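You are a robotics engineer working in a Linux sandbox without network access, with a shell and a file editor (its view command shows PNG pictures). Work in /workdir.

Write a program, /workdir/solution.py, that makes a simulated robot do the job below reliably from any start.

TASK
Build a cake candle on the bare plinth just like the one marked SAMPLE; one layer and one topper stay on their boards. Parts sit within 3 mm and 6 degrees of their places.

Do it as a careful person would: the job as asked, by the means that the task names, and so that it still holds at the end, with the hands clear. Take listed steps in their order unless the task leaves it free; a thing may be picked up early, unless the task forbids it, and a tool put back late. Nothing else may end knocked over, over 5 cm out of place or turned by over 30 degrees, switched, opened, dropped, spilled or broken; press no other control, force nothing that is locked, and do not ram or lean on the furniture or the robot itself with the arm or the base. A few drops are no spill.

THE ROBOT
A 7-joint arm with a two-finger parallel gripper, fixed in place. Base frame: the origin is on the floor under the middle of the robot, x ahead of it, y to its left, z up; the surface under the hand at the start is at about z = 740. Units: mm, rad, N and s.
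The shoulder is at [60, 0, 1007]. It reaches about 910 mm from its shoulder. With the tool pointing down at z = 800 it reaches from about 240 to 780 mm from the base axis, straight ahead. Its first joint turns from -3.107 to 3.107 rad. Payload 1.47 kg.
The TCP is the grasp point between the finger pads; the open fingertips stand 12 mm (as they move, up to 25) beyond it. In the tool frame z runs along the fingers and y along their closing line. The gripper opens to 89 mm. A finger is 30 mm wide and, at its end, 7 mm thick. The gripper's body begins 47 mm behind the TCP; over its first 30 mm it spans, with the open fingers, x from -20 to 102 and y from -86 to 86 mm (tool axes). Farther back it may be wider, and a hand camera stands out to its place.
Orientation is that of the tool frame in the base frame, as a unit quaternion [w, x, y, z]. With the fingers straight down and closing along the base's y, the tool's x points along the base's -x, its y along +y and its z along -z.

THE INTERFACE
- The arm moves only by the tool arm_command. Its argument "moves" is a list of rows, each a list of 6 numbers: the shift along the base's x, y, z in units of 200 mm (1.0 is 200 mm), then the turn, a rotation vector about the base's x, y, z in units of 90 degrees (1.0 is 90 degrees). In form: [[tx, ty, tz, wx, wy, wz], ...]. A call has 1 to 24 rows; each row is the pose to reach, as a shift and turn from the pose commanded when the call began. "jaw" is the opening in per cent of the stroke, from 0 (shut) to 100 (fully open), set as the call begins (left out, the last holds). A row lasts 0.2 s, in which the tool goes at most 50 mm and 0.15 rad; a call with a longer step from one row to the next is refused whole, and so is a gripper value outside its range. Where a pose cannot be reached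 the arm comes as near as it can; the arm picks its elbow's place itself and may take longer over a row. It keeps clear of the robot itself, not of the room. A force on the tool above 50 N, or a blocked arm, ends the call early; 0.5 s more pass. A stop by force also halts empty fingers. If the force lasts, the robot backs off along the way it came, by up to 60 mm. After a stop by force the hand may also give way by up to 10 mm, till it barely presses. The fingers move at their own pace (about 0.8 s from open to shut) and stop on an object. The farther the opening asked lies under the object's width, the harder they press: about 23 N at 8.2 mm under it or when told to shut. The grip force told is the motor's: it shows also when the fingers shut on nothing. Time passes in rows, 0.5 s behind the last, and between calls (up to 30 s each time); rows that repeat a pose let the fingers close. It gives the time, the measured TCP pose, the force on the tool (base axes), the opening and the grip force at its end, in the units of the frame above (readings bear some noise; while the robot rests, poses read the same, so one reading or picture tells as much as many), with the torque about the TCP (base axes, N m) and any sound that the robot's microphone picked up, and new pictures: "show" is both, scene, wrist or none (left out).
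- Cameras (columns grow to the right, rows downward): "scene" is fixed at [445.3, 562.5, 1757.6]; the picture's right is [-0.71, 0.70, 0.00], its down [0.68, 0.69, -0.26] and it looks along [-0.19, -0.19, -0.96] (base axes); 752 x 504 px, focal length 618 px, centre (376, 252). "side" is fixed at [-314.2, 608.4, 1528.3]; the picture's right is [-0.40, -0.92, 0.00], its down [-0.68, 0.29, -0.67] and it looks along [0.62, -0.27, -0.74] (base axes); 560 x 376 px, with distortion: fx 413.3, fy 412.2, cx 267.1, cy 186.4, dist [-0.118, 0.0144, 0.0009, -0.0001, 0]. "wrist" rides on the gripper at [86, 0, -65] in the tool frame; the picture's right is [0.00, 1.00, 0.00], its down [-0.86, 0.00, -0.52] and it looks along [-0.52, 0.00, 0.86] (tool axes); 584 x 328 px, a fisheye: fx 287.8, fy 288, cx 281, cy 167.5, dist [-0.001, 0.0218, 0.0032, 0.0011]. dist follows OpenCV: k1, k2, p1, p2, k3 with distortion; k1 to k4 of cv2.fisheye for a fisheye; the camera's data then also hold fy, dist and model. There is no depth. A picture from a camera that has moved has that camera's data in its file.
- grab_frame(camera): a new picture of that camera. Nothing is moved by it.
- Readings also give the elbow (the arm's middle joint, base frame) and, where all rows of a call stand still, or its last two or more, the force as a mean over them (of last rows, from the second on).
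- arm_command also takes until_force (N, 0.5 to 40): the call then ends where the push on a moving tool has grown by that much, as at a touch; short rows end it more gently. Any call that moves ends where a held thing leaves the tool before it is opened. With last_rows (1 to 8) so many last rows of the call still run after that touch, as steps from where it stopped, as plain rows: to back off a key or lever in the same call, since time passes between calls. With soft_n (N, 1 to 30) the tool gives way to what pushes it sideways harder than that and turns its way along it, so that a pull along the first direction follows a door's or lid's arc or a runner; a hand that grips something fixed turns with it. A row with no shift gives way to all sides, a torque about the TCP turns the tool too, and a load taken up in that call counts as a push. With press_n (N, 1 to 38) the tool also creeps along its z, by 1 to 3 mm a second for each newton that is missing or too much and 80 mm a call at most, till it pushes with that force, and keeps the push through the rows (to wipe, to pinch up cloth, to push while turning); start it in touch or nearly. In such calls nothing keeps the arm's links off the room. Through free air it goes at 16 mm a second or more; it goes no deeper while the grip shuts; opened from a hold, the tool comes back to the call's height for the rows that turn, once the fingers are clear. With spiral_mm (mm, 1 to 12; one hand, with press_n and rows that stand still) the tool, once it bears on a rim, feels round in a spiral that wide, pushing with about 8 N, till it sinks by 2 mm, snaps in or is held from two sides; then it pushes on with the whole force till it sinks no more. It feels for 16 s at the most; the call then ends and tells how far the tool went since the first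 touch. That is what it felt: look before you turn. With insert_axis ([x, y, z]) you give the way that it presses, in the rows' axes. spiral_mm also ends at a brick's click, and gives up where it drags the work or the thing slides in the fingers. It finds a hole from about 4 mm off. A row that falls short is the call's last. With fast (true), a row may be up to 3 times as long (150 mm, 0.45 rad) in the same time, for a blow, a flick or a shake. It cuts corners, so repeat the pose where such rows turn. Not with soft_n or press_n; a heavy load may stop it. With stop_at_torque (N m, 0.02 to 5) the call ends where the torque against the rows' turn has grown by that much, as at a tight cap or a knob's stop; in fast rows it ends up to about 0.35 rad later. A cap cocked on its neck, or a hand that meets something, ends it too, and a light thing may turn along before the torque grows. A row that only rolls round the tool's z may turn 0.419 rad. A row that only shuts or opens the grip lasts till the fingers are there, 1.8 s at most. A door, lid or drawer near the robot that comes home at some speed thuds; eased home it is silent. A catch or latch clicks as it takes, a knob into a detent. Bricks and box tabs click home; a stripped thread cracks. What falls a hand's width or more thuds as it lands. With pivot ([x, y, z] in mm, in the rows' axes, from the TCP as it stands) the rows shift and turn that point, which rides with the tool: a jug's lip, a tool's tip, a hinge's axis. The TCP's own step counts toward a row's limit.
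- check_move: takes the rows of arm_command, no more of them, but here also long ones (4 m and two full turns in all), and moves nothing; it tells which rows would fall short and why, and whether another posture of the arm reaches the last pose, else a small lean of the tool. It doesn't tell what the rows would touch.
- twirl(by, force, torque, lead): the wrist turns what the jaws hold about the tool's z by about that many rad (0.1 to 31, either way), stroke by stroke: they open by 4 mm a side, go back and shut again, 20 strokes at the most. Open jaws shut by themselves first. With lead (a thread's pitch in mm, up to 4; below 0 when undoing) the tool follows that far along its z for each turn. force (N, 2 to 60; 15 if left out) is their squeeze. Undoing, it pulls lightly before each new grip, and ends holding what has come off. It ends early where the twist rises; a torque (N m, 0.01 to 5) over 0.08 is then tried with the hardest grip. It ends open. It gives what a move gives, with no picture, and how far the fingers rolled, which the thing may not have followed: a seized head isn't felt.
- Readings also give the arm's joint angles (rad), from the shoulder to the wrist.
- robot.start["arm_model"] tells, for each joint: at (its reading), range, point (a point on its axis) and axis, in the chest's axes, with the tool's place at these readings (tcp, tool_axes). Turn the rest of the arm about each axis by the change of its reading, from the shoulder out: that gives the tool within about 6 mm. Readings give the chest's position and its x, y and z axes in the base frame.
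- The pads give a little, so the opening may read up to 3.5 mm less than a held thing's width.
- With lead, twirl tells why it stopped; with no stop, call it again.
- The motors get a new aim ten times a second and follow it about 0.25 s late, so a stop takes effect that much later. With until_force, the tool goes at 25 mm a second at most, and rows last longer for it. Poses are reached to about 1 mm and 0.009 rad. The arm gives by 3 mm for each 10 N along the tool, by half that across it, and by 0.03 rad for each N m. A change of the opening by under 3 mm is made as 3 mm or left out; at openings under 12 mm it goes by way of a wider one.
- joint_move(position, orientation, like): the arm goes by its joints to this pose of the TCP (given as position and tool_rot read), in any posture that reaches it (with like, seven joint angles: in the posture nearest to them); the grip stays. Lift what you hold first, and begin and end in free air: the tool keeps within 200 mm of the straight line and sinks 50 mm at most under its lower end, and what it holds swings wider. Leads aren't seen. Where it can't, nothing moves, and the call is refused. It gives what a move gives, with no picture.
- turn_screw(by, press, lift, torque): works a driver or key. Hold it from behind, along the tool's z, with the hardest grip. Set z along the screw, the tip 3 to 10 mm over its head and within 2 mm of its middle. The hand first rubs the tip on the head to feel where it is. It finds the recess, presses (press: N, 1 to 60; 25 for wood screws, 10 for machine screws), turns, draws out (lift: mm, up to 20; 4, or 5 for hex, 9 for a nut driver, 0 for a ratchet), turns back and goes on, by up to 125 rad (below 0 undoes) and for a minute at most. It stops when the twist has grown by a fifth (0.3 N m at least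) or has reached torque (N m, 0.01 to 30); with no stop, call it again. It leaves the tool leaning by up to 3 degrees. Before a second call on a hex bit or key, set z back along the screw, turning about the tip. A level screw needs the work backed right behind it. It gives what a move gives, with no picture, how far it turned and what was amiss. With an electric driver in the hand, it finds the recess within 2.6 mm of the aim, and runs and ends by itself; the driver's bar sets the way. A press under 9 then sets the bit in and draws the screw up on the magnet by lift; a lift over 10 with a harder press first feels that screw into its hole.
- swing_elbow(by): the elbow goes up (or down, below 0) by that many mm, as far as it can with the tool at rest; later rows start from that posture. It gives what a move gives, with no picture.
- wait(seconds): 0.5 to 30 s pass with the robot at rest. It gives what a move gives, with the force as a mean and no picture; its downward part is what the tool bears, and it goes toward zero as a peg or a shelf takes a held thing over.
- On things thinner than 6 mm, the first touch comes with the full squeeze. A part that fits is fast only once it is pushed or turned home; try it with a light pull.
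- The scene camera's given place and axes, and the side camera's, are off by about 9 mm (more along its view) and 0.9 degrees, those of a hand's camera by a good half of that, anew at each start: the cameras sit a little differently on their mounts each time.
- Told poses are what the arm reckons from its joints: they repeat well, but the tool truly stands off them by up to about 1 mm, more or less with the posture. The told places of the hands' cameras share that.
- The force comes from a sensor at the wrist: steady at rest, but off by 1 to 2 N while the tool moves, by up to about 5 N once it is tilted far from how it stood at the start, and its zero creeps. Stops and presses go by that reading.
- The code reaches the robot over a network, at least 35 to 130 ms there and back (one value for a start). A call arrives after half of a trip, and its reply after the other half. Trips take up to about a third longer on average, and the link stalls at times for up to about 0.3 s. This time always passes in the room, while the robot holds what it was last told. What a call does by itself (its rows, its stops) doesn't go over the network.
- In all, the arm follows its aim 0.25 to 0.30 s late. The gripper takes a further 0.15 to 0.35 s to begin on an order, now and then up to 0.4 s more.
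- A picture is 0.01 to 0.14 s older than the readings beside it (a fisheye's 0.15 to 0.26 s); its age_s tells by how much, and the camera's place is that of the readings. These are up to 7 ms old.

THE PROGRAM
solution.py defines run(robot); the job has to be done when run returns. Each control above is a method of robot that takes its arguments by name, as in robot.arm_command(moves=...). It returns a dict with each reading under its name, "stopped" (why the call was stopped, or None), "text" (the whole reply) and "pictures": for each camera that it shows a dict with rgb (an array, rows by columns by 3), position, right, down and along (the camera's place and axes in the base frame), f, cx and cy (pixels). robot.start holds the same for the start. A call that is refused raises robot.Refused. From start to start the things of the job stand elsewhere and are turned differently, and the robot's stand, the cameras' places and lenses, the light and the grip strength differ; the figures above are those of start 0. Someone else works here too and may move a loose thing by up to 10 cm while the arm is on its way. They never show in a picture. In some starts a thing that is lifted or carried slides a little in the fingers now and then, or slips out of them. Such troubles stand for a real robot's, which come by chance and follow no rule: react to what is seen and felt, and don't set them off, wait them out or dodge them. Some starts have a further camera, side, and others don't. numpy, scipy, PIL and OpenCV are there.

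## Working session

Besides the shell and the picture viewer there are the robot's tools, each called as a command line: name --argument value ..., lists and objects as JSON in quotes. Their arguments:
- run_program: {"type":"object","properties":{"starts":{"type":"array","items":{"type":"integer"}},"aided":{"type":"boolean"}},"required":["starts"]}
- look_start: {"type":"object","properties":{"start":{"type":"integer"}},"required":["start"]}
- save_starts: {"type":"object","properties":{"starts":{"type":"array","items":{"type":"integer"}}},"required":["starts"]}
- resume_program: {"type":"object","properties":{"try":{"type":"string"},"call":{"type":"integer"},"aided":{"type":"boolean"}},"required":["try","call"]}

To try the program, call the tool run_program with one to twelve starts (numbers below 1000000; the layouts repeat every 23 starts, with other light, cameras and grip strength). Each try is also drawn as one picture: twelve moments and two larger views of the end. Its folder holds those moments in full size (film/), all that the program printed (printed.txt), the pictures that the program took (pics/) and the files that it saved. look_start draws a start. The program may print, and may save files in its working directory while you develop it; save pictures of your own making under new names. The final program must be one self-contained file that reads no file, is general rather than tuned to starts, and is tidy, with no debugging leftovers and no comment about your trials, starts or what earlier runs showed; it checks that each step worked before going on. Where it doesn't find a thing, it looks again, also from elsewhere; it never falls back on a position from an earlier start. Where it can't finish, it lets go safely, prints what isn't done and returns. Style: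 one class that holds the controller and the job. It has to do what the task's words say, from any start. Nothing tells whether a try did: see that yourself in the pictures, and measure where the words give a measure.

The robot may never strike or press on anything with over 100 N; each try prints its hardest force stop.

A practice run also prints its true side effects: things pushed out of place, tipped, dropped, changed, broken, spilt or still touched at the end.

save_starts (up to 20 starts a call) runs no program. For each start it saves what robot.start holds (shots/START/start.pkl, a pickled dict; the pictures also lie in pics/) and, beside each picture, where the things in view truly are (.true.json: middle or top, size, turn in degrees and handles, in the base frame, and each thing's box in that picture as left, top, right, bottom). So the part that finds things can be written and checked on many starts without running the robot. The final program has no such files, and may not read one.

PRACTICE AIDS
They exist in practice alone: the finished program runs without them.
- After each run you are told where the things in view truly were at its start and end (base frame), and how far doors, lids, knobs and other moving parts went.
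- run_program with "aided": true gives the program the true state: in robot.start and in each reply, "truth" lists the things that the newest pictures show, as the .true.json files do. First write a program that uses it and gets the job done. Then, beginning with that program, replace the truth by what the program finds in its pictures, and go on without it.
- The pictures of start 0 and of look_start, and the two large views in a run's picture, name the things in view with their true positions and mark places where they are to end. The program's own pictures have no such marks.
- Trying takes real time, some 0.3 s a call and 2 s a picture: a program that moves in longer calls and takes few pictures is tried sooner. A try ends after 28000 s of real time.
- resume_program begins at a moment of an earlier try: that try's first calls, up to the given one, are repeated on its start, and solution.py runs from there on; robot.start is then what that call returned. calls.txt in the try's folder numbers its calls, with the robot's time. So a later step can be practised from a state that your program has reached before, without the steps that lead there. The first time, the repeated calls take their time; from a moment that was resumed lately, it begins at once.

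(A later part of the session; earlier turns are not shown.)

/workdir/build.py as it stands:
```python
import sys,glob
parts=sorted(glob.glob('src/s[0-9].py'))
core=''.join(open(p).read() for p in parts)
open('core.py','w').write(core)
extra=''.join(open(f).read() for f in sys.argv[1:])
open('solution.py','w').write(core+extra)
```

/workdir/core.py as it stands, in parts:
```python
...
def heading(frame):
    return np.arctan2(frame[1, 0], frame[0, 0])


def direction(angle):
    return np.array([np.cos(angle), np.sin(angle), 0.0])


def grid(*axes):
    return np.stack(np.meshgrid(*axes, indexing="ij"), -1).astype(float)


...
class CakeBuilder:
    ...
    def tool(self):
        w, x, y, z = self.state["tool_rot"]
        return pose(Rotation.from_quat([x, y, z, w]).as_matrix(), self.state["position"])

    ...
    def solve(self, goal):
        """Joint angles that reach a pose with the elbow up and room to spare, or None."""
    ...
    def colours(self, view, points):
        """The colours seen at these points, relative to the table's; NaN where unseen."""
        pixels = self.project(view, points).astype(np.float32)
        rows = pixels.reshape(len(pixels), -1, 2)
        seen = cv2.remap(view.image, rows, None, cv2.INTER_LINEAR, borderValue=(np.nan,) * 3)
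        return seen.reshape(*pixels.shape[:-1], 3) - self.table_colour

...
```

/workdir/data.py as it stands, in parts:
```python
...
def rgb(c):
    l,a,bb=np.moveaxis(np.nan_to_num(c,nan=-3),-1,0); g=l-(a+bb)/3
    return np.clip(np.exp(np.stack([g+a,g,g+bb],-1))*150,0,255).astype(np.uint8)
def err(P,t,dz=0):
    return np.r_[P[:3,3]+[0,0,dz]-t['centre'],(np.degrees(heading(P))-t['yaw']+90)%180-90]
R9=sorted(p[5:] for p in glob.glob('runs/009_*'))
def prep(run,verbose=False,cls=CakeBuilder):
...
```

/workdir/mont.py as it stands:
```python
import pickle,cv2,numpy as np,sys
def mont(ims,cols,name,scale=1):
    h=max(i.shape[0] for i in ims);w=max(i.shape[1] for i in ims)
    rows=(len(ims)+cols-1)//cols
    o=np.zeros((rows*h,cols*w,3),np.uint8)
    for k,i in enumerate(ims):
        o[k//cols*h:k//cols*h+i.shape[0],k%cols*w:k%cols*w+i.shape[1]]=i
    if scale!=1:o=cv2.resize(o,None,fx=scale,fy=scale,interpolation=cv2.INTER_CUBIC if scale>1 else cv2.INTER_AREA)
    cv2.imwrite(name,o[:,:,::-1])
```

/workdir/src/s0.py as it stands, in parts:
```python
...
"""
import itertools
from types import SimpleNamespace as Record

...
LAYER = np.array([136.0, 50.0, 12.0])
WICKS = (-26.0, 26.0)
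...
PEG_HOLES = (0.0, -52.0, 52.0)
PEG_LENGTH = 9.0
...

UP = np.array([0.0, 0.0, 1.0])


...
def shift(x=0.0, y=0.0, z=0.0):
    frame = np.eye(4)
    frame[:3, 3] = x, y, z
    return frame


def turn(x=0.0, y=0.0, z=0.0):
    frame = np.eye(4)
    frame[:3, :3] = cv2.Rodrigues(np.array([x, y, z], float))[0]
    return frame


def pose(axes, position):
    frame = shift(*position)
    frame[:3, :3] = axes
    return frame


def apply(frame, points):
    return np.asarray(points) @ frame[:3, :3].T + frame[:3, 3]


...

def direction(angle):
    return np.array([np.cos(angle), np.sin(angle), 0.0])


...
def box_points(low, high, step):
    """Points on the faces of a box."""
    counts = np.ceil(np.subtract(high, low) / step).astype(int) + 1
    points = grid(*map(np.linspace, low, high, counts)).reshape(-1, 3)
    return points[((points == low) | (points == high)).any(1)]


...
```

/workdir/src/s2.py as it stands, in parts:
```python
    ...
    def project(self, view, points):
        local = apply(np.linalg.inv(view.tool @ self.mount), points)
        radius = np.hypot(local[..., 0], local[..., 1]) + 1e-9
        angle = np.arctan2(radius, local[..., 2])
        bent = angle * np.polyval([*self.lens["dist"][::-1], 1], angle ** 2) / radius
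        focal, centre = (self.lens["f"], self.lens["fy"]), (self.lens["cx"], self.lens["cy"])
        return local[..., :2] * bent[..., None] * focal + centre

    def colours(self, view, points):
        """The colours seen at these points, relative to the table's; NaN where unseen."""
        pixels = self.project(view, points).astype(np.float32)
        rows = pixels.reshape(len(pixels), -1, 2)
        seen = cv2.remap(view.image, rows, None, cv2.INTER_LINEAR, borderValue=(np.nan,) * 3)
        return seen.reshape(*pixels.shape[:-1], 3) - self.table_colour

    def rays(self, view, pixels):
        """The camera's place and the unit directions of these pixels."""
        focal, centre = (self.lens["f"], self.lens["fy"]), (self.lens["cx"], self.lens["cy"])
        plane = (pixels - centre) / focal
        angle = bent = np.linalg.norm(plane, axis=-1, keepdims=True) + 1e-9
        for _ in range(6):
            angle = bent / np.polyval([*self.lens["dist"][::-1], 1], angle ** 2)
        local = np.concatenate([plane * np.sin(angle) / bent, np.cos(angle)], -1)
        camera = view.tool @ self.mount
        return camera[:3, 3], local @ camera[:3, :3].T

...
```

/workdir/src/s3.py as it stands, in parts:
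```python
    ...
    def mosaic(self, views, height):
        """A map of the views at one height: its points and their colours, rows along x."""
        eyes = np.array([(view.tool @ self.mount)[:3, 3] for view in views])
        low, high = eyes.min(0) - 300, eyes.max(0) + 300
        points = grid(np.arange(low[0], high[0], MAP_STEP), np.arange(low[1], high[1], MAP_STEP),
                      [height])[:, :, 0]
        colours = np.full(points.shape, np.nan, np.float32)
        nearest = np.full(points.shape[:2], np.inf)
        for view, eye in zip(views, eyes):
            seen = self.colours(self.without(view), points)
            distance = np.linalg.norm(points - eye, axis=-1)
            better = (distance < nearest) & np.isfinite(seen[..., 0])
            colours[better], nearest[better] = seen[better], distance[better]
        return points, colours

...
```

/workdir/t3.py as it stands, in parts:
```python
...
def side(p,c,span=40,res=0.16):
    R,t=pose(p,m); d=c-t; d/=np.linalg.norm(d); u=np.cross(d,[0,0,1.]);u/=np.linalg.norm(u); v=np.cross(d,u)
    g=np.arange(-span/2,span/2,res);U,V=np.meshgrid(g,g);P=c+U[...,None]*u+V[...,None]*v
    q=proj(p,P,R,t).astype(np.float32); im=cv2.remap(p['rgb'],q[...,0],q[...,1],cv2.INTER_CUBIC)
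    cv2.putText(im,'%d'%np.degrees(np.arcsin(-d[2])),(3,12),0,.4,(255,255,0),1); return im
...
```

```bash
cd /workdir && cat >> data.py <<'E'
R10=sorted(p[5:] for p in glob.glob('runs/010_*'))
def crop(b,v,c,span=50,res=0.3,axis=None):
    eye=(v.tool@b.mount)[:3,3]; d=(c-eye)/np.linalg.norm(c-eye); u=(v.tool@b.mount)[:3,0]; u=u-d*(u@d); u/=np.linalg.norm(u); w=np.cross(d,u)
    g=grid(np.arange(-span/2,span/2,res),np.arange(-span/2,span/2,res)); return rgb(b.colours(v,c+g[...,:1]*w+g[...,1:]*u))
def dropped(V):
    for i,v in enumerate(V):
        if v.tag.startswith('drop0:'):
            n=v.tag[6:]; name='cream swirl' if n[:2]=='sw' else n
            if i+2>=len(V) or not V[i+1].tag.startswith('drop:'): continue
            mid=np.mean([(w.tool[:3,3]+40*direction(heading(w.tool))) for w in V[i+1:i+3]],0)
            t=min([t for t in V[i+2].raw if t['name']==name],key=lambda t:np.linalg.norm((t['centre']-mid)[:2]))
            yield name,t,V[i+1:i+3]
E
cat > t8.py <<'E'
from data import *
ims=[]
for run in R10:
    b,V,K=prep(run,True)
    for n,t,vs in dropped(V):
        ims.append(crop(b,vs[0],np.array(t['centre']),*((165,1.0) if 'layer' in n else (49.5,.3))))
mont(ims,8,'v/a.png')
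E
python3 t8.py
```

```text
111 0.84 [-2. -5.  0.  0.] [ 5.6 -0.9  2.3] [-0.   0.   0.4] [ 0.17 55.   51.95  0.07] [ 0.01  0.23 -0.3  -0.37] 4.4
114 0.79 [-4.  2.  0. -1.] [-0.3  1.6 -4.2] [ 0.1  0.4 -0.4] [ 0.16 43.   51.96  0.07] [-0.99 -0.2  -0.42  0.74] 3.9
115 0.7 [-2. -2.  0. -1.] [-2.8  5.3 11.9] [ 0.  -0.2  0.4] [ 0.19 55.   52.01  0.07] [ 0.05 -0.26  0.38  0.18] 4.2
```

View /workdir/v/a.png

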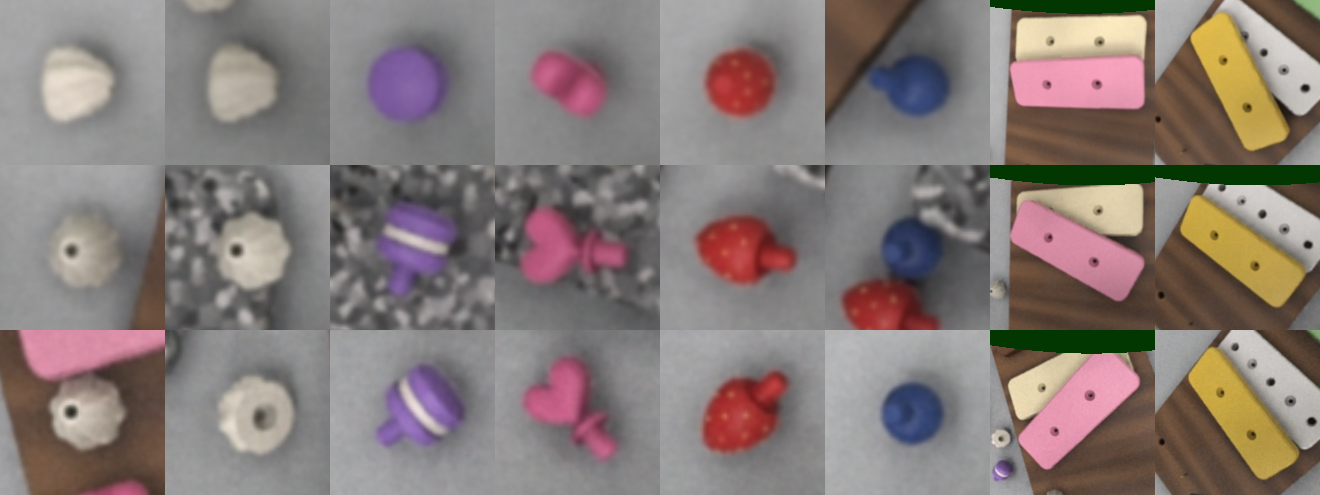

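```bash
cd /workdir && python3 - <<'E'
s=open('src/s0.py').read()
s=s.replace('''UP = np.array([0.0, 0.0, 1.0])
''','''LAYERS = ("brown", "pink", "yellow", "cream", "white", "green")
PEGGED = ("heart", "strawberry", "macaron", "blueberry")

# Logarithms of brightness, red/green and blue/green, less those of the grey table.
COLOURS = {
    "brown": (-0.7, 0.33, -0.19), "pink": (0.1, 0.42, 0.15), "yellow": (-0.1, 0.19, -0.82),
    "cream": (0.3, 0.07, -0.21), "white": (0.3, 0.02, -0.01), "green": (-0.1, -0.23, -0.36),
    "heart": (-0.2, 0.76, 0.34), "strawberry": (-0.8, 1.2, -0.08), "macaron": (0.0, 0.27, 0.49),
    "blueberry": (-0.6, -0.22, 0.46), "swirl": (0.0, 0.055, -0.1),
    "wood": (-0.7, 0.31, -0.26), "table": (0.0, 0.0, 0.0),
}
# Radius against height of the round toppers, and of the heart's foot.
PROFILES = {
    "swirl": ((7.5, 0), (10.2, 2), (11, 4.5), (9.8, 8.5), (7.8, 12.5), (3.6, 18)),
    "strawberry": ((5.5, 0), (8.8, 3), (10.4, 8), (9.8, 13), (7.4, 18.5), (2.8, 24)),
    "macaron": ((8.5, 0), (10.8, 2.5), (10.8, 14.5), (8, 17), (2, 18)),
    "blueberry": ((4.5, 0), (8, 3.5), (9.4, 8.5), (8.6, 13), (6.5, 16.5)),
    "heart": ((6.3, 0), (6.3, 2)),
}
# The tilts at which a topper comes to rest when it isn't upright.
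RESTING_TILTS = {"swirl": (90, 128), "strawberry": (101,), "macaron": (90, 180),
                 "blueberry": (100, 150, 180), "heart": (92,)}

UP = np.array([0.0, 0.0, 1.0])
''')
s=s.replace("import itertools\n","import functools\nimport itertools\n")
s=s.replace('''def direction(angle):
    return np.array([np.cos(angle), np.sin(angle), 0.0])
''','''def tilt(frame):
    return np.arccos(np.clip(frame[2, 2], -1, 1))


def direction(angle):
    return np.stack([np.cos(angle), np.sin(angle), np.zeros_like(angle)], -1)


def circle(count):
    return direction(np.arange(count) * 2 * np.pi / count)
''')
s+='''@functools.lru_cache(None)
def shape(kind):
    """Points on a part's surface, in its own frame."""
    if kind in LAYERS:
        points = box_points(LAYER * (-0.5, -0.5, 0), LAYER * (0.5, 0.5, 1), 4)
        return points[np.linalg.norm(np.maximum(np.abs(points[:, :2]) - (58, 15), 0), axis=1) < 11]
    radii, heights = np.transpose(PROFILES[kind])
    levels = np.union1d(heights, np.arange(0, heights[-1], 3))
    rings = [circle(24) * np.interp(level, heights, radii) + level * UP for level in levels]
    if kind == "heart":
        rings += [circle(24)[:, [0, 2, 1]] * 6 + (x, y, 17) for x in (-5.6, 5.6) for y in (-6, 6)]
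    if kind in PEGGED:
        rings += [circle(12) * radius - UP * PEG_LENGTH * share
                  for radius, share in ((3.5, 0.4), (3.5, 0.85), (2.4, 1))]
    return np.concatenate(rings)


def key_points(kind):
    """What is looked for in a picture: a layer's wick holes, or the middle of a topper."""
    return grid(WICKS, [0], LAYER[2:]).reshape(2, 3) if kind in LAYERS else np.array([10 * UP])


def likeness(colours, kind):
    """From 0 to 1, how well colours suit a kind of thing, lit or shaded; 0 where unseen."""
    light, *tint = COLOURS[kind]
    hue = np.linalg.norm(colours[..., 1:] - tint, axis=-1) / (0.03 + 0.2 * np.hypot(*tint))
    shade = np.maximum(np.abs(colours[..., 0] - light + 0.15) - 0.55, 0) / 0.2
    return np.nan_to_num(np.exp(-(hue ** 2 + shade ** 2) / 2))


def ring_mean(image, inner, outer, step, side=(0, 0)):
    """The mean over a ring round each cell of a map, or over the ring's half on one side."""
    span = np.arange(-int(outer / step), int(outer / step) + 1) * step
    cells = grid(span, span)
    radius = np.linalg.norm(cells, axis=-1)
    ring = (inner <= radius) & (radius <= outer) & (cells @ side >= 0)
    return cv2.filter2D(np.float32(image), -1, np.float32(ring / ring.sum()))


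'''
open('src/s0.py','w').write(s)
s=open('src/s2.py').read()
a=s.index('    def colours('); b=s.index('    def rays(')
s=s[:a]+'''    def pixel_colours(self, view, pixels):
        """The colours of these pixels, relative to the table's; NaN where unseen."""
        rows = np.float32(pixels).reshape(len(pixels), -1, 2)
        seen = cv2.remap(view.image, rows, None, cv2.INTER_LINEAR, borderValue=(np.nan,) * 3)
        return seen.reshape(*pixels.shape[:-1], 3) - self.table_colour

    def colours(self, view, points):
        return self.pixel_colours(view, self.project(view, points))

    def eye(self, view):
        return apply(view.tool, self.mount[:3, 3])

'''+s[b:]
open('src/s2.py','w').write(s)
s=open('src/s3.py').read()
s=s.replace("(view.tool @ self.mount)[:3, 3] for view","self.eye(view) for view")
open('src/s3.py','w').write(s)
E
cat > src/s4.py <<'E'
    # ---------------------------------------------------------------- parts

    def sightings(self, kind, view, height):
        """The key points of all that looks like a kind of part, as if they lay at this height."""
        step, eye = 1.25, self.eye(view)
        span = np.arange(-230, 230, step)
        points = grid(eye[0] + span, eye[1] + span, [height])[:, :, 0]
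        colours = self.colours(view, points)
        alike = likeness(colours, kind)
        if kind in LAYERS:
            light = np.nan_to_num(colours[..., 0])
            around = [ring_mean(light, 6, 10, step, side) for side in circle(4)[:, :2]]
            score = (np.min(around, 0) - ring_mean(light, 0, 4, step)) * 4
            score *= ring_mean(alike, 6, 14, step) > 0.4
        else:
            score = ring_mean(alike, 0, 8, step) - ring_mean(alike, 19, 24, step)
        tops = (score > 0.35) & (score == ndimage.maximum_filter(score, 15))
        spots = points[tops][np.argsort(-score[tops])][:40]
        if kind not in LAYERS:
            return [spot[None] for spot in spots]
        found = []
        face = grid(np.linspace(-60, 60, 13), (-19, -10, 10, 19), [0])
        for first, second in itertools.combinations(spots, 2):
            line = second - first
            if abs(np.linalg.norm(line) / np.ptp(WICKS) - 1) < 0.2:
                top = pose(np.c_[line, np.cross(UP, line), UP] / np.ptp(WICKS), first + line / 2)
                cover = np.mean(likeness(self.colours(view, apply(top, face)), kind) > 0.4)
                holes = self.colours(view, apply(top, grid(PEG_HOLES, [0], [0])))[..., 0]
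                wax = np.median(self.colours(view, apply(top, face))[..., 0])
                if cover > 0.75:
                    found.append((cover + np.mean(holes < wax - 0.3), np.array([first, second])))
        return [pair for _, pair in sorted(found, key=lambda item: -item[0])]

    def contour(self, kind, view, frame):
        """Points on a part's edges as the view shows them, and the picture's outward normals."""
        if kind not in LAYERS:
            points = shape(kind)
            points = apply(frame, points[points[:, 2] >= 0] if tilt(frame) < 0.6 else points)
            normals = circle(48)[:, :2]
            return points[(self.project(view, points) @ normals.T).argmax(0)], normals
        edges = [((x * 68, y, 11.5), (x, 0, 0)) for x in (-1, 1) for y in range(-14, 15, 4)]
        edges += [((x, y * 25, 11.5), (0, y, 0)) for y in (-1, 1) for x in range(-56, 57, 7)]
        edges += [(hole + 4.5 * out, -out) for hole in key_points(kind) for out in circle(20)]
        points, outward = np.transpose(edges, (1, 0, 2))
        eye = apply(np.linalg.inv(frame), self.eye(view))
        points[(((eye - points) * outward).sum(1) > 0) & (points[:, 2] < LAYER[2]), 2] = 0.5
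        here, along, out = (self.project(view, apply(frame, points + way))
                            for way in (0, np.cross(UP, outward), outward))
        normals = (along - here)[:, ::-1] * (1, -1)
        normals *= np.sign(((out - here) * normals).sum(1, keepdims=True))
        return apply(frame, points), normals / np.linalg.norm(normals, axis=1, keepdims=True)

    def edge_offsets(self, kind, view, pixels, normals, reach):
        """How far along the normals the part's edge is seen, and how clearly (NaN if unseen)."""
        steps = np.linspace(-reach, reach, 25)
        inner, outer = (self.pixel_colours(view, pixels[:, None] + normals[:, None] * way[:, None])
                        for way in (steps - 1.1, steps + 1.1))
        change = 1 - likeness(outer, kind) + 2 * np.abs(outer - inner)[..., 0]
        strength = np.tanh(likeness(inner, kind) * change)
        weights = (np.nan_to_num(strength) * np.exp(-0.5 * (steps / reach) ** 2)) ** 6 + 1e-12
        return weights @ steps / weights.sum(1), strength.max(1)

    def fit(self, kind, views, frame, freedom=range(6), reach=6):
        """Moves a part's pose onto its edges in the views; gives the pose and the fit's quality.

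        `freedom` picks among the shifts along, and the turns about, the part's own three axes.
        """
        middle = shift(*key_points(kind).mean(0))
        size = np.ptp(shape(kind)[:, 0]) / 2
        motions = np.diag(np.repeat([1, 1 / size], 3))[list(freedom)]

        def moved(by):
            return frame @ middle @ shift(*by[:3]) @ turn(*by[3:]) @ np.linalg.inv(middle)

        for limit in np.geomspace(reach, 2, 7):
            rows = []
            nudges = [moved(motion / 10) @ np.linalg.inv(frame) for motion in motions]
            for view in views:
                points, normals = self.contour(kind, view, frame)
                pixels = self.project(view, points)
                flow = self.project(view, np.array([apply(nudge, points) for nudge in nudges]))
                slopes = 10 * ((flow - pixels) * normals).sum(-1).T
                edges = self.edge_offsets(kind, view, pixels, normals, limit)
                rows.append(np.column_stack([slopes, *edges]))
            rows = np.concatenate(rows)
            seen = np.isfinite(rows[:, -1])
            slopes, offsets, strength = rows[seen, :-2], rows[seen, -2], rows[seen, -1]
            change = np.zeros(len(motions))
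            for _ in range(3):
                miss = offsets - slopes @ change
                weighted = slopes.T * strength ** 2 / (1 + (miss * 3 / limit) ** 2)
                change = np.linalg.solve(weighted @ slopes + 0.1 * np.eye(len(change)),
                                         weighted @ offsets)
            frame = moved(change @ motions)
        return frame, np.sum(strength / (1 + (miss / 0.6) ** 2)) / max(seen.sum(), len(seen) / 2)

    def triangulate(self, views, points):
        """Where the lines from the views' cameras through their points meet."""
        eyes = np.array([self.eye(view) for view in views])
        rays = points - eyes
        across = np.eye(3) - np.einsum("ni,nj->nij", rays, rays / (rays ** 2).sum(1)[:, None])
        return np.linalg.solve(across.sum(0), np.einsum("nij,nj->i", across, eyes))

    def measure(self, kind, views, sightings, yaw):
        """A part's pose, however it lies, from one sighting in each view; and the fit's quality."""
        if kind in LAYERS:
            way = np.diff(sightings[0], axis=0)
            sightings = [pair if np.vdot(np.diff(pair, axis=0), way) > 0 else pair[::-1]
                         for pair in sightings]
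        keys = np.array([self.triangulate(views, key) for key in np.swapaxes(sightings, 0, 1)])
        if kind in LAYERS:
            x, y, z = keys[1] - keys[0]
            level = turn(z=np.arctan2(y, x)) @ turn(y=-np.arctan2(z, np.hypot(x, y)))
            attitudes = [level @ turn(x=roll) for roll in (0, -0.3, 0.3, -0.6, 0.6)]
        else:
            yaws = np.arange(8) * np.pi / 4
            attitudes = [turn(z=yaw + spin) for spin in yaws[:4 if kind == "heart" else 1]]
            attitudes += [turn(z=spin) @ turn(x=np.radians(rest))
                          for spin in yaws for rest in RESTING_TILTS[kind]]
        middle = shift(*-key_points(kind).mean(0))
        fits = [self.fit(kind, views, shift(*keys.mean(0)) @ attitude @ middle)
                for attitude in attitudes]
        frame, quality = max(fits, key=lambda fit: fit[1] + 0.02 * (tilt(fit[0]) < 0.3))
        self.dbg = sorted([(round(q, 2), round(np.degrees(tilt(f)))) for f, q in fits])[::-1]
        if tilt(frame) < (0.06 if kind in LAYERS else 0.3):
            turns = kind in LAYERS or kind == "heart"
            frame = shift(*frame[:3, 3]) @ turn(z=heading(frame) if turns else yaw)
            return self.fit(kind, views, frame, (0, 1, 2, 5) if turns else (0, 1, 2), 3)
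        return frame, quality

E
python3 build.py; cat > t9.py <<'E'
from data import *
import collections,sys
def kind_of(n): return 'swirl' if 'sw' in n else n.split()[0] if 'layer' in n else n.split()[1]
def test(b,kind,t,vs):
    c=np.array(t['centre']); S=[]
    for v in vs:
        s=b.sightings(kind,v,763); s=[x for x in s if np.linalg.norm((x.mean(0)-c)[:2])<45]
        if not s: return None
        S.append(s[0] if kind in LAYERS else min(s,key=lambda x:np.linalg.norm((x.mean(0)-c)[:2])))
    F,q=b.measure(kind,vs,S,0.); z=shape(kind)[:,2]
    e=err(F@shift(z=(z.min()+z.max())/2),t)
    return e,q,F
if __name__=='__main__':
  E=collections.defaultdict(list); t0=time.time()
  for run in R9:
    b,V,K=prep(run)
    for n in K:
        vs=[v for v in V if v.tag=='part:'+n]
        if not vs: continue
        k=kind_of(n); r=test(b,k,K[n],vs)
        if r is None: print(run,n,'not seen'); continue
        if tilt(r[2])>0.01: print(run,n,'tilt',np.degrees(tilt(r[2])).round(),b.dbg[:4])
        E[k].append(np.r_[r[0][:3],r[0][3]*(k in LAYERS or k=='heart'),r[1]])
  for k,v in E.items(): print('%-10s'%k,len(v),'mean',np.mean(v,0),'max',np.abs(v).max(0)[:4],'minq',np.min(v,0)[4].round(2))
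  print(time.time()-t0)
  for run in R10:
    b,V,K=prep(run)
    for n,t,vs in dropped(V):
        k=kind_of(n); r=test(b,k,t,vs)
        print(run[-3:],k,t['tilt'],*(['not seen'] if r is None else [np.degrees(tilt(r[2])).round(),r[0][:3].round(1),round(r[1],2),[(float(a),c) for a,c in b.dbg if abs(c-np.degrees(tilt(r[2])))>20][:1]]))
E
python3 t9.py
```

```text
009_start101 brown wax layer tilt 13.0 [(np.float64(0.23), 20), (np.float64(0.22), 20), (np.float64(0.22), 13), (np.float64(0.2), 28)]
009_start101 white wax layer tilt 5.0 [(np.float64(0.61), 5), (np.float64(0.6), 5), (np.float64(0.57), 2), (np.float64(0.51), 31)]
009_start101 wax heart tilt 87.0 [(np.float64(0.4), 87), (np.float64(0.4), 23), (np.float64(0.36), 99), (np.float64(0.36), 15)]
009_start101 wax strawberry tilt 18.0 [(np.float64(0.44), 18), (np.float64(0.39), 177), (np.float64(0.37), 178), (np.float64(0.36), 139)]
009_start101 wax blueberry tilt 178.0 [(np.float64(0.45), 179), (np.float64(0.45), 179), (np.float64(0.45), 178), (np.float64(0.45), 178)]
009_start102 brown wax layer tilt 15.0 [(np.float64(0.22), 38), (np.float64(0.2), 17), (np.float64(0.2), 15), (np.float64(0.18), 23)]
009_start102 wax heart tilt 35.0 [(np.float64(0.4), 35), (np.float64(0.38), 24), (np.float64(0.37), 23), (np.float64(0.34), 27)]
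009_start103 brown wax layer tilt 11.0 [(np.float64(0.19), 38), (np.float64(0.19), 19), (np.float64(0.19), 11), (np.float64(0.18), 18)]
009_start103 yellow wax layer tilt 4.0 [(np.float64(0.69), 4), (np.float64(0.69), 4), (np.float64(0.69), 4), (np.float64(0.69), 2)]
009_start103 white wax layer tilt 4.0 [(np.float64(0.54), 4), (np.float64(0.52), 6), (np.float64(0.52), 5), (np.float64(0.5), 33)]
009_start103 sw0 tilt 22.0 [(np.float64(0.71), 22), (np.float64(0.68), 175), (np.float64(0.68), 173), (np.float64(0.68), 171)]
009_start103 wax heart tilt 20.0 [(np.float64(0.39), 20), (np.float64(0.38), 26), (np.float64(0.37), 97), (np.float64(0.37), 95)]
009_start106 brown wax layer tilt 22.0 [(np.float64(0.19), 22), (np.float64(0.19), 21), (np.float64(0.18), 25), (np.float64(0.17), 43)]
009_start106 pink wax layer tilt 8.0 [(np.float64(0.78), 8), (np.float64(0.78), 8), (np.float64(0.77), 6), (np.float64(0.77), 2)]
009_start106 cream wax layer tilt 8.0 [(np.float64(0.76), 8), (np.float64(0.75), 2), (np.float64(0.74), 4), (np.float64(0.73), 10)]
009_start106 sw0 tilt 25.0 [(np.float64(0.72), 28), (np.float64(0.72), 25), (np.float64(0.69), 174), (np.float64(0.68), 10)]
009_start106 wax heart tilt 26.0 [(np.float64(0.39), 27), (np.float64(0.39), 26), (np.float64(0.37), 90), (np.float64(0.35), 95)]
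009_start106 green wax layer tilt 4.0 [(np.float64(0.74), 4), (np.float64(0.74), 3), (np.float64(0.74), 2), (np.float64(0.74), 1)]
009_start110 brown wax layer tilt 5.0 [(np.float64(0.52), 5), (np.float64(0.51), 9), (np.float64(0.5), 2), (np.float64(0.46), 31)]
009_start110 white wax layer tilt 5.0 [(np.float64(0.52), 5), (np.float64(0.51), 11), (np.float64(0.51), 6), (np.float64(0.48), 33)]
009_start110 wax heart tilt 19.0 [(np.float64(0.4), 19), (np.float64(0.39), 76), (np.float64(0.36), 91), (np.float64(0.34), 91)]
009_start113 brown wax layer tilt 10.0 [(np.float64(0.54), 12), (np.float64(0.54), 10), (np.float64(0.53), 6), (np.float64(0.52), 15)]
009_start113 sw0 tilt 169.0 [(np.float64(0.69), 169), (np.float64(0.66), 9), (np.float64(0.64), 155), (np.float64(0.64), 150)]
009_start113 wax heart tilt 93.0 [(np.float64(0.39), 93), (np.float64(0.37), 101), (np.float64(0.36), 84), (np.float64(0.33), 11)]
009_start113 wax strawberry tilt 24.0 [(np.float64(0.34), 24), (np.float64(0.32), 81), (np.float64(0.3), 83), (np.float64(0.29), 136)]
brown      6 mean [ -8.41  -8.72 -32.65   2.41   0.31] max [38.17 27.03 82.67 19.24] minq 0.19
pink       6 mean [ 0.08  0.4   0.37 -0.09  0.79] max [1.09 1.03 1.73 0.37] minq 0.77
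yellow     6 mean [-0.38  0.08  0.97  0.04  0.75] max [1.05 0.72 2.29 0.45] minq 0.69
cream      6 mean [ 0.24  0.46  0.87 -0.1   0.74] max [0.68 1.65 1.82 0.41] minq 0.68
white      6 mean [-0.47  0.06 -0.46 -0.02  0.56] max [1.63 0.76 1.74 0.45] minq 0.52
swirl      12 mean [-0.18 -0.11  0.04  0.    0.68] max [1.28 0.77 9.29 0.  ] minq 0.64
macaron    6 mean [0.03 0.29 1.3  0.   0.69] max [1.23 0.83 1.87 0.  ] minq 0.66
heart      6 mean [ 0.38 -1.74  1.34  5.7   0.4 ] max [10.22  6.95 12.4  75.65] minq 0.39
strawberry 6 mean [-0.95  0.16 -2.53  0.    0.37] max [2.84 0.81 5.55 0.  ] minq 0.31
blueberry  6 mean [-0.3  -0.25  0.42  0.    0.41] max [ 0.81  0.94 10.23  0.  ] minq 0.34
green      6 mean [-0.29  0.25  0.33 -0.02  0.71] max [1.17 0.92 1.41 0.43] minq 0.69
15.850179672241211
111 swirl 90 89.0 [-0.5  0.4  0.8] 0.62 [(0.58, 69)]
111 swirl 90 89.0 [-0.5  0.5  0.7] 0.58 [(0.57, 109)]
111 macaron 0 0.0 [ 0.  -0.2 -0.7] 0.44 [(0.52, 167)]
111 heart 0 19.0 [-3.  -1.7  0. ] 0.35 [(0.25, 89)]
111 strawberry 0 27.0 [-2.6  1.  -6.9] 0.37 [(0.29, 100)]
111 blueberry 151 157.0 [-0.6 -0.   1.1] 0.62 [(0.59, 2)]
111 pink 15 19.0 [-0.6  0.1 -1.6] 0.62 []
111 yellow 12 13.0 [-0.3  0.1 -0.3] 0.64 [(0.43, 34)]
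114 swirl 0 0.0 [-0.8  0.  -0.1] 0.48 [(0.5, 151)]
114 swirl 0 167.0 [-1.7  0.5 -9.7] 0.57 [(0.55, 11)]
114 macaron 90 82.0 [ 1.  -0.2 -0.2] 0.38 [(0.33, 104)]
114 heart 92 0.0 [-7.6  2.2 -9.2] 0.33 [(0.43, 110)]
114 strawberry 101 165.0 [-1.7  0.6 -0.3] 0.49 [(0.47, 136)]
114 blueberry 174 0.0 [  0.2   0.  -10.5] 0.5 [(0.56, 175)]
114 pink 11 11.0 [-0.7  0.1 -1.2] 0.66 []
114 yellow 17 18.0 [-1.3 -0.3 -0.1] 0.59 []
115 swirl 0 91.0 [-1.3 -1.1 -3.7] 0.6 [(0.56, 143)]
115 swirl 128 102.0 [ 3.3 -2.  -0.7] 0.57 [(0.56, 139)]
115 macaron 90 91.0 [ -4.1   3.4 -16.3] 0.4 [(0.33, 166)]
115 heart 92 0.0 [-3.1  8.1 -4.2] 0.23 [(0.36, 116)]
115 strawberry 101 80.0 [ 2.3  0.2 -4.1] 0.52 [(0.48, 115)]
115 blueberry 180 177.0 [ 0.  -0.5  0.8] 0.67 [(0.64, 2)]
115 pink 12 14.0 [ 0.2 -0.7  0.8] 0.7 [(0.43, 45)]
115 yellow 14 15.0 [ 0.6  0.4 -0.6] 0.66 []
```

```bash
cd /workdir && cat > t10.py <<'E'
from t9 import *
def tile(b,v,kind,c):
    px=b.project(v,c); span=np.arange(-27,27,1/3); pix=px+grid(span,span)[...,::-1]; col=b.pixel_colours(v,pix)
    tint=np.array(COLOURS[kind][1:]); d=np.linalg.norm(col[...,1:]-tint,axis=-1)/np.hypot(*tint)
    im=rgb(col)
    for th,k in((0.5,(0,255,0)),):
        cs,_=cv2.findContours(np.uint8(d<th),cv2.RETR_LIST,cv2.CHAIN_APPROX_NONE); cv2.drawContours(im,cs,-1,k,1)
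    return im
ims=[]
for run in('009_start101','009_start106'):
    b,V,K=prep(run)
    for n in('sw0','sw1','wax heart','wax strawberry','wax macaron','wax blueberry'):
        v=[v for v in V if v.tag=='part:'+n][0]; ims.append(tile(b,v,kind_of(n),np.array(K[n]['centre'])))
    for v in [v for v in V if v.tag=='part:brown wax layer']:
        print([(s.mean(0)-K['brown wax layer']['centre'])[:2].round().tolist() for s in b.sightings('brown',v,764)])
for run in R10:
    b,V,K=prep(run)
    for n,t,vs in list(dropped(V))[:6]: ims.append(tile(b,vs[0],kind_of(n),np.array(t['centre'])))
mont(ims,6,'v/a.png')
E
python3 t10.py
```

```text
[[1.0, -41.0], [-33.0, -4.0], [0.0, -0.0], [-18.0, -21.0], [-17.0, -3.0], [-8.0, -11.0], [-10.0, -9.0], [36.0, -33.0], [27.0, -41.0], [17.0, -51.0]]
[[1.0, -0.0], [-16.0, -3.0], [-9.0, -10.0], [-16.0, -22.0], [3.0, -41.0], [-35.0, 33.0], [11.0, 9.0]]
[[-11.0, -36.0], [-25.0, -10.0], [-15.0, -29.0], [-8.0, -42.0], [0.0, -0.0], [10.0, -45.0], [-9.0, -12.0], [-12.0, -7.0], [26.0, -42.0], [11.0, 8.0], [-26.0, -30.0]]
[[1.0, -1.0], [-12.0, -6.0], [-27.0, 39.0], [-20.0, 42.0], [15.0, 2.0]]
```

View /workdir/v/a.png

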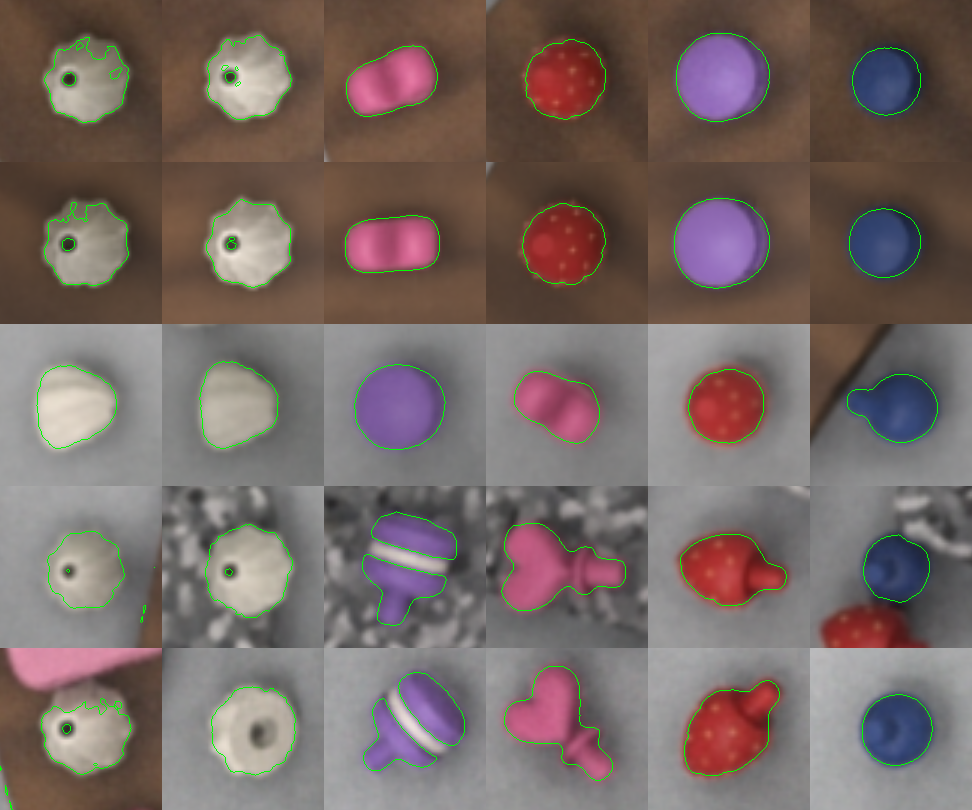

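```bash
cd /workdir && cat > src/s4.py <<'E'
    # ---------------------------------------------------------------- parts

    def sightings(self, kind, view, height):
        """The key points of all that looks like a kind of part, as if they lay at this height."""
        step, eye = 1.25, self.eye(view)
        span = np.arange(-230, 230, step)
        points = grid(eye[0] + span, eye[1] + span, [height])[:, :, 0]
        colours = self.colours(view, points)
        alike = likeness(colours, kind)
        if kind in LAYERS:
            light = np.nan_to_num(colours[..., 0])
            around = [ring_mean(light, 6, 10, step, side) for side in circle(4)[:, :2]]
            score = (np.min(around, 0) - ring_mean(light, 0, 4, step)) * 2.5
            score *= ring_mean(alike, 6, 14, step) > 0.4
        else:
            score = ring_mean(alike, 0, 8, step) - ring_mean(alike, 19, 24, step)
        tops = (score > 0.35) & (score == ndimage.maximum_filter(score, 15))
        spots = points[tops][np.argsort(-score[tops])][:30]
        if kind not in LAYERS:
            return list(spots[:, None])
        pairs = [np.array(pair) for pair in itertools.combinations(spots, 2)]
        scores = np.array([self.layer_score(kind, view, *pair) for pair in pairs])
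        return [pairs[index] for index in np.argsort(-scores) if scores[index] > 0.75]

    def layer_score(self, kind, view, first, second):
        """The share of a layer's face that has an even wax colour, were these its wick holes."""
        line = (second - first) / np.ptp(WICKS)
        if abs(np.linalg.norm(line) - 1) > 0.2:
            return 0
        top = pose(np.c_[line, np.cross(UP, line), UP], (first + second) / 2)
        spots = grid(np.linspace(-60, 60, 21), (-19, -14, -9, 9, 14, 19), [0])
        face = self.colours(view, apply(top, spots))[:, :, 0]
        tint = np.median(np.nan_to_num(face[..., 1:]), (0, 1))
        if min(LAYERS + ("wood",), key=lambda k: np.linalg.norm(tint - COLOURS[k][1:])) != kind:
            return 0
        even = np.abs(np.diff(face[..., 0], axis=0)).max(1) < 0.15
        return np.mean(likeness(face, kind) > 0.4) * (3 + even.mean()) / 4

    def silhouette(self, kind, view, middle):
        """The pixels of a topper's colour round a point."""
        scale = self.lens["f"] / np.linalg.norm(middle - self.eye(view))
        span = np.arange(-27, 27, 0.25)
        cells = grid(span, span)
        pixels = self.project(view, middle) + cells * scale
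        tints = self.pixel_colours(view, pixels)[..., 1:]
        own, table, wood = (np.linalg.norm(tints - COLOURS[name][1:], axis=-1)
                            for name in (kind, "table", "wood"))
        mask = (own < table) & (own < wood) & (own < max(np.hypot(*COLOURS[kind][1:]) / 2, 0.14))
        brush = cv2.getStructuringElement(cv2.MORPH_ELLIPSE, (11, 11))
        labels, _ = ndimage.label(cv2.morphologyEx(np.uint8(mask), cv2.MORPH_OPEN, brush))
        near = labels[np.linalg.norm(cells, axis=-1) < 8]
        return pixels[np.isin(labels, near[near > 0])]

    def topper_edges(self, kind, view, frame, extents):
        """A topper's outermost points, their directions, and how far its silhouette is off."""
        points = shape(kind)
        points = apply(frame, points[points[:, 2] >= 0] if tilt(frame) < 0.6 else points)
        reach = self.project(view, points) @ OUTWARD.T
        return points[reach.argmax(0)], OUTWARD, extents - reach.max(0), np.ones(len(OUTWARD))

    def layer_edges(self, kind, view, frame, reach):
        """Points on a layer's outline and hole rims, their normals, and the edges seen nearby."""
        edges = [((x * 68, y, 11.5), (x, 0, 0)) for x in (-1, 1) for y in range(-14, 15, 4)]
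        edges += [((x, y * 25, 11.5), (0, y, 0)) for y in (-1, 1) for x in range(-56, 57, 7)]
        edges += [(hole + 4.5 * out, -out) for hole in key_points(kind) for out in circle(20)]
        points, outward = np.transpose(edges, (1, 0, 2))
        eye = apply(np.linalg.inv(frame), self.eye(view))
        points[(((eye - points) * outward).sum(1) > 0) & (points[:, 2] < LAYER[2]), 2] = 0.5
        pixels, along, out = (self.project(view, apply(frame, points + way))
                              for way in (0, np.cross(UP, outward), outward))
        normals = (along - pixels)[:, ::-1] * (1, -1)
        normals *= np.sign(((out - pixels) * normals).sum(1, keepdims=True))
        normals /= np.linalg.norm(normals, axis=1, keepdims=True)
        steps = np.linspace(-reach, reach, 25)[:, None]
        wax, inner, outer = (self.pixel_colours(view, pixels[:, None] + normals[:, None] * way)
                             for way in (steps - 2.5, steps - 0.8, steps + 0.8))
        change = np.linalg.norm((np.exp(outer - wax) - np.exp(inner - wax)) * (1, 2, 2), axis=-1)
        strength = change * likeness(wax, kind)
        weights = np.nan_to_num(strength * np.exp(-(steps.T / reach) ** 2)) ** 4 + 1e-15
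        offsets = weights @ steps[:, 0] / weights.sum(1)
        return apply(frame, points), normals, offsets, np.tanh(strength.max(1) / 0.1)

    def fit(self, kind, views, frame, motions, extents=None):
        """Moves a part's pose onto its edges in the views; gives the pose and the fit's quality.

        The motions are rows of shifts along, and turns about, the axes of the part's frame.
        """
        middle = key_points(kind).mean(0)
        motions = motions / np.repeat([1, np.ptp(shape(kind)[:, 0]) / 2], 3)
        if kind not in LAYERS and extents is None:
            extents = self.extents(kind, views, apply(frame, middle))

        def moved(by):
            return frame @ shift(*middle + by[:3]) @ turn(*by[3:]) @ shift(*-middle)

        for reach in np.geomspace(6, 2, 7):
            rows = []
            nudges = [moved(motion / 10) @ np.linalg.inv(frame) for motion in motions]
            for index, view in enumerate(views):
                points, normals, *seen = (
                    self.layer_edges(kind, view, frame, reach) if kind in LAYERS
                    else self.topper_edges(kind, view, frame, extents[index]))
                flow = self.project(view, np.array([apply(nudge, points) for nudge in nudges]))
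                slopes = 10 * ((flow - self.project(view, points)) * normals).sum(-1).T
                rows.append(np.column_stack([slopes, *seen]))
            rows = np.concatenate(rows)
            known = rows[np.isfinite(rows).all(1)]
            slopes, offsets, strength = known[:, :-2], known[:, -2], known[:, -1]
            change = np.zeros(len(motions))
            for _ in range(3):
                miss = offsets - slopes @ change
                weighted = slopes.T * strength ** 2 / (1 + (miss * 2.5 / reach) ** 2)
                change = np.linalg.solve(weighted @ slopes + 0.1 * np.eye(len(change)),
                                         weighted @ offsets)
            frame = moved(change @ motions)
        self.miss = miss
        return frame, np.sum(strength / (1 + miss ** 2)) / max(len(known), len(rows) / 2)

    def extents(self, kind, views, middle):
        """How far a topper's silhouette reaches in all directions of each view."""
        masks = [self.silhouette(kind, view, middle) for view in views]
        return [(mask @ OUTWARD.T).max(0) if len(mask) else np.nan for mask in masks]

    def triangulate(self, views, points):
        """Where the lines from the views' cameras through their points meet."""
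        eyes = np.array([self.eye(view) for view in views])
        rays = points - eyes
        across = np.eye(3) - np.einsum("ni,nj->nij", rays, rays / (rays ** 2).sum(1)[:, None])
        return np.linalg.solve(across.sum(0), np.einsum("nij,nj->i", across, eyes))

    def measure_layer(self, kind, views, sightings):
        """A layer's pose, flat or aslant, from its holes in each view; and the fit's quality."""
        way = np.diff(sightings[0], axis=0)
        pairs = [pair[::1 if np.vdot(np.diff(pair, axis=0), way) > 0 else -1] for pair in sightings]
        holes = np.array([self.triangulate(views, hole) for hole in np.swapaxes(pairs, 0, 1)])
        x, y, z = holes[1] - holes[0]
        top = shift(*holes.mean(0)) @ turn(z=np.arctan2(y, x))
        flat = self.fit(kind, views, top @ shift(z=-LAYER[2]), MOTIONS[[0, 1, 2, 5]])
        top = top @ turn(y=-np.arctan2(z, np.hypot(x, y)))
        aslant = max((self.fit(kind, views, top @ turn(x=roll) @ shift(z=-LAYER[2]), MOTIONS)
                      for roll in (0, -0.25, 0.25, -0.5, 0.5)), key=lambda fit: fit[1])
        self.dbg = round(flat[1], 2), round(aslant[1], 2), round(np.degrees(tilt(aslant[0])))
        return aslant if aslant[1] > flat[1] + 0.04 and tilt(aslant[0]) > 0.06 else flat

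    def measure_topper(self, kind, views, sightings, yaw):
        """A topper's pose, upright or fallen, from its middle in each view; and the quality."""
        middle = self.triangulate(views, np.concatenate(sightings))
        extents, yaws = self.extents(kind, views, middle), yaw + np.arange(8) * np.pi / 4

        def best(rest, yaws, turns):
            rest = turn(x=np.radians(rest)) @ shift(*-key_points(kind)[0])
            motions = np.r_[MOTIONS[:3], [[0, 0, 0, *rest[2, :3]]] * turns or np.zeros((0, 6))]
            return max((self.fit(kind, views, shift(*middle) @ turn(z=yaw) @ rest, motions, extents)
                        for yaw in yaws), key=lambda fit: fit[1])

        upright = best(0, yaws[:4], True) if kind == "heart" else best(0, yaws[:1], False)
        fallen = max((best(rest, yaws, True) for rest in RESTING_TILTS[kind]), key=lambda f: f[1])
        leaning = self.fit(kind, views, fallen[0], MOTIONS, extents)
        self.dbg = [(round(q, 2), round(np.degrees(tilt(f)))) for f, q in (upright, fallen, leaning)]
        if max(fallen[1], leaning[1] - 0.1) < upright[1]:
            return upright
        return leaning if leaning[1] > fallen[1] + 0.05 else fallen

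E
python3 - <<'E'
s=open('/workdir/src/s0.py').read()
s=s.replace("UP = np.array([0.0, 0.0, 1.0])\n","UP = np.array([0.0, 0.0, 1.0])\nMOTIONS = np.eye(6)\nOUTWARD = np.array([(np.cos(angle), np.sin(angle)) for angle in np.radians(range(0, 360, 8))])\n")
open('/workdir/src/s0.py','w').write(s)
s=open('/workdir/t9.py').read()
s=s.replace("F,q=b.measure(kind,vs,S,0.)","F,q=b.measure_layer(kind,vs,S) if kind in LAYERS else b.measure_topper(kind,vs,S,0.)")
s=s.replace("b.dbg[:4]","np.array(b.dbg).tolist()").replace("[(float(a),c) for a,c in b.dbg if abs(c-np.degrees(tilt(r[2])))>20][:1]","np.array(b.dbg).tolist()")
open('/workdir/t9.py','w').write(s)
E
python3 build.py; python3 t9.py
```

```text
009_start101 sw0 tilt 154.0 [[0.51, 0.0], [0.5, 128.0], [0.63, 154.0]]
009_start101 wax macaron tilt 180.0 [[0.91, 0.0], [0.92, 180.0], [0.92, 178.0]]
009_start101 wax blueberry tilt 180.0 [[0.84, 0.0], [0.84, 180.0], [0.84, 179.0]]
009_start102 sw0 tilt 155.0 [[0.48, 0.0], [0.48, 128.0], [0.59, 155.0]]
009_start102 wax macaron tilt 180.0 [[0.92, 0.0], [0.92, 180.0], [0.93, 177.0]]
009_start102 wax blueberry tilt 180.0 [[0.79, 0.0], [0.8, 180.0], [0.8, 177.0]]
009_start103 sw0 tilt 152.0 [[0.46, 0.0], [0.47, 128.0], [0.57, 152.0]]
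009_start103 sw1 tilt 128.0 [[0.44, 0.0], [0.48, 128.0], [0.52, 151.0]]
009_start103 wax macaron tilt 180.0 [[0.91, 0.0], [0.91, 180.0], [0.91, 179.0]]
009_start103 wax heart tilt 92.0 [[0.46, 0.0], [0.47, 92.0], [0.52, 90.0]]
009_start103 wax blueberry tilt 180.0 [[0.79, 0.0], [0.8, 180.0], [0.8, 178.0]]
009_start106 sw1 tilt 158.0 [[0.48, 0.0], [0.46, 128.0], [0.61, 158.0]]
009_start106 wax heart tilt 93.0 [[0.4, 0.0], [0.45, 92.0], [0.5, 93.0]]
009_start106 wax blueberry tilt 180.0 [[0.81, 0.0], [0.81, 180.0], [0.81, 178.0]]
009_start110 sw0 tilt 128.0 [[0.43, 0.0], [0.48, 128.0], [0.47, 154.0]]
009_start110 sw1 tilt 154.0 [[0.42, 0.0], [0.44, 128.0], [0.51, 154.0]]
009_start110 wax macaron tilt 180.0 [[0.84, 0.0], [0.84, 180.0], [0.84, 179.0]]
009_start110 wax blueberry tilt 180.0 [[0.72, 0.0], [0.73, 180.0], [0.72, 179.0]]
009_start113 sw0 tilt 128.0 [[0.44, 0.0], [0.44, 128.0], [0.46, 168.0]]
009_start113 wax macaron tilt 180.0 [[0.87, 0.0], [0.87, 180.0], [0.91, 175.0]]
009_start113 wax heart tilt 92.0 [[0.45, 0.0], [0.47, 92.0], [0.51, 89.0]]
009_start113 wax blueberry tilt 180.0 [[0.77, 0.0], [0.77, 180.0], [0.76, 177.0]]
brown      6 mean [-0.06  0.4   0.54 -0.09  0.83] max [1.   1.26 1.9  0.45] minq 0.81
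pink       6 mean [ 0.06  0.39  0.65 -0.1   0.91] max [1.06 1.04 2.07 0.36] minq 0.88
yellow     6 mean [-0.4   0.18  2.26  0.02  0.85] max [1.03 0.76 3.62 0.45] minq 0.8
cream      6 mean [ 0.21  0.36  0.77 -0.08  0.9 ] max [0.74 1.51 1.55 0.38] minq 0.85
white      6 mean [-0.36  0.09  1.04 -0.04  0.9 ] max [1.46 0.73 1.66 0.52] minq 0.88
swirl      12 mean [-0.44  0.01  0.19  0.    0.51] max [2.31 1.46 5.81 0.  ] minq 0.42
macaron    6 mean [0.04 0.06 9.03 0.   0.9 ] max [ 1.24  0.52 11.11  0.  ] minq 0.84
heart      6 mean [ 1.2   0.76  3.18 -0.4   0.48] max [ 8.78  4.4   8.59 12.47] minq 0.46
strawberry 6 mean [-0.6  -0.29 -0.88  0.    0.72] max [1.36 1.01 3.64 0.  ] minq 0.5
blueberry  6 mean [-0.2  -0.07  9.88  0.    0.79] max [ 0.71  0.39 10.93  0.  ] minq 0.73
green      6 mean [-0.27  0.23  1.37 -0.    0.88] max [1.13 0.89 2.49 0.43] minq 0.84
15.098188400268555
111 swirl 90 90.0 [-0.4  0.5  0.2] 0.87 [[0.61, 0.0], [0.87, 90.0], [0.88, 87.0]]
111 swirl 90 90.0 [-0.2  0.9  0.4] 0.72 [[0.61, 0.0], [0.72, 90.0], [0.72, 87.0]]
111 macaron 0 180.0 [ 0.1 -0.3  8.8] 0.86 [[0.86, 0.0], [0.86, 180.0], [0.87, 176.0]]
111 heart 0 92.0 [8.9 5.  4.8] 0.44 [[0.38, 0.0], [0.44, 92.0], [0.46, 90.0]]
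111 strawberry 0 0.0 [-0.8 -0.1 -4.6] 0.48 [[0.48, 0.0], [0.37, 101.0], [0.49, 178.0]]
111 blueberry 151 150.0 [-0.8 -0.   0.2] 0.87 [[0.77, 0.0], [0.87, 150.0], [0.9, 153.0]]
111 pink 15 17.0 [-0.7  0.1 -1.1] 0.9 [0.79, 0.9, 17.0]
111 yellow 12 12.0 [-0.6  0.1  0.5] 0.88 [0.74, 0.88, 12.0]
114 swirl 0 0.0 [-0.7  0.1 -0.4] 0.87 [[0.87, 0.0], [0.76, 128.0], [0.83, 151.0]]
114 swirl 0 0.0 [-1.   0.5 -0.6] 0.71 [[0.71, 0.0], [0.64, 128.0], [0.7, 147.0]]
114 macaron 90 90.0 [-8.8 -5.5 -1.3] 0.43 [[0.36, 0.0], [0.43, 90.0], [0.36, 23.0]]
114 heart 92 102.0 [-0.5  0.1 -1.6] 0.87 [[0.41, 0.0], [0.75, 92.0], [0.87, 102.0]]
114 strawberry 101 112.0 [-0.2 -0.5 -2.7] 0.69 [[0.38, 0.0], [0.61, 101.0], [0.69, 112.0]]
114 blueberry 174 180.0 [0.1 0.  0.8] 0.85 [[0.84, 0.0], [0.85, 180.0], [0.85, 176.0]]
114 pink 11 10.0 [-0.8  0.3 -0.6] 0.9 [0.79, 0.9, 10.0]
114 yellow 17 15.0 [-1.5 -0.6  1. ] 0.85 [0.76, 0.85, 15.0]
115 swirl 0 0.0 [-0.2 -0.5  4.8] 0.54 [[0.54, 0.0], [0.48, 90.0], [0.52, 69.0]]
115 swirl 128 128.0 [ 0.4 -0.3  0.6] 0.75 [[0.65, 0.0], [0.75, 128.0], [0.76, 134.0]]
115 macaron 90 90.0 [ 0.6 -0.7  0.8] 0.65 [[0.39, 0.0], [0.65, 90.0], [0.65, 109.0]]
115 heart 92 92.0 [ 0.3 -0.9 -2.5] 0.64 [[0.38, 0.0], [0.64, 92.0], [0.69, 103.0]]
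115 strawberry 101 110.0 [ 0.4  0.3 -1.2] 0.7 [[0.34, 0.0], [0.63, 101.0], [0.7, 110.0]]
115 blueberry 180 180.0 [-0.  -0.1  0.7] 0.9 [[0.9, 0.0], [0.9, 180.0], [0.9, 179.0]]
115 pink 12 15.0 [ 0.3 -0.7  1.4] 0.9 [0.72, 0.9, 15.0]
115 yellow 14 14.0 [0.4 0.2 0.1] 0.87 [0.76, 0.87, 14.0]
```

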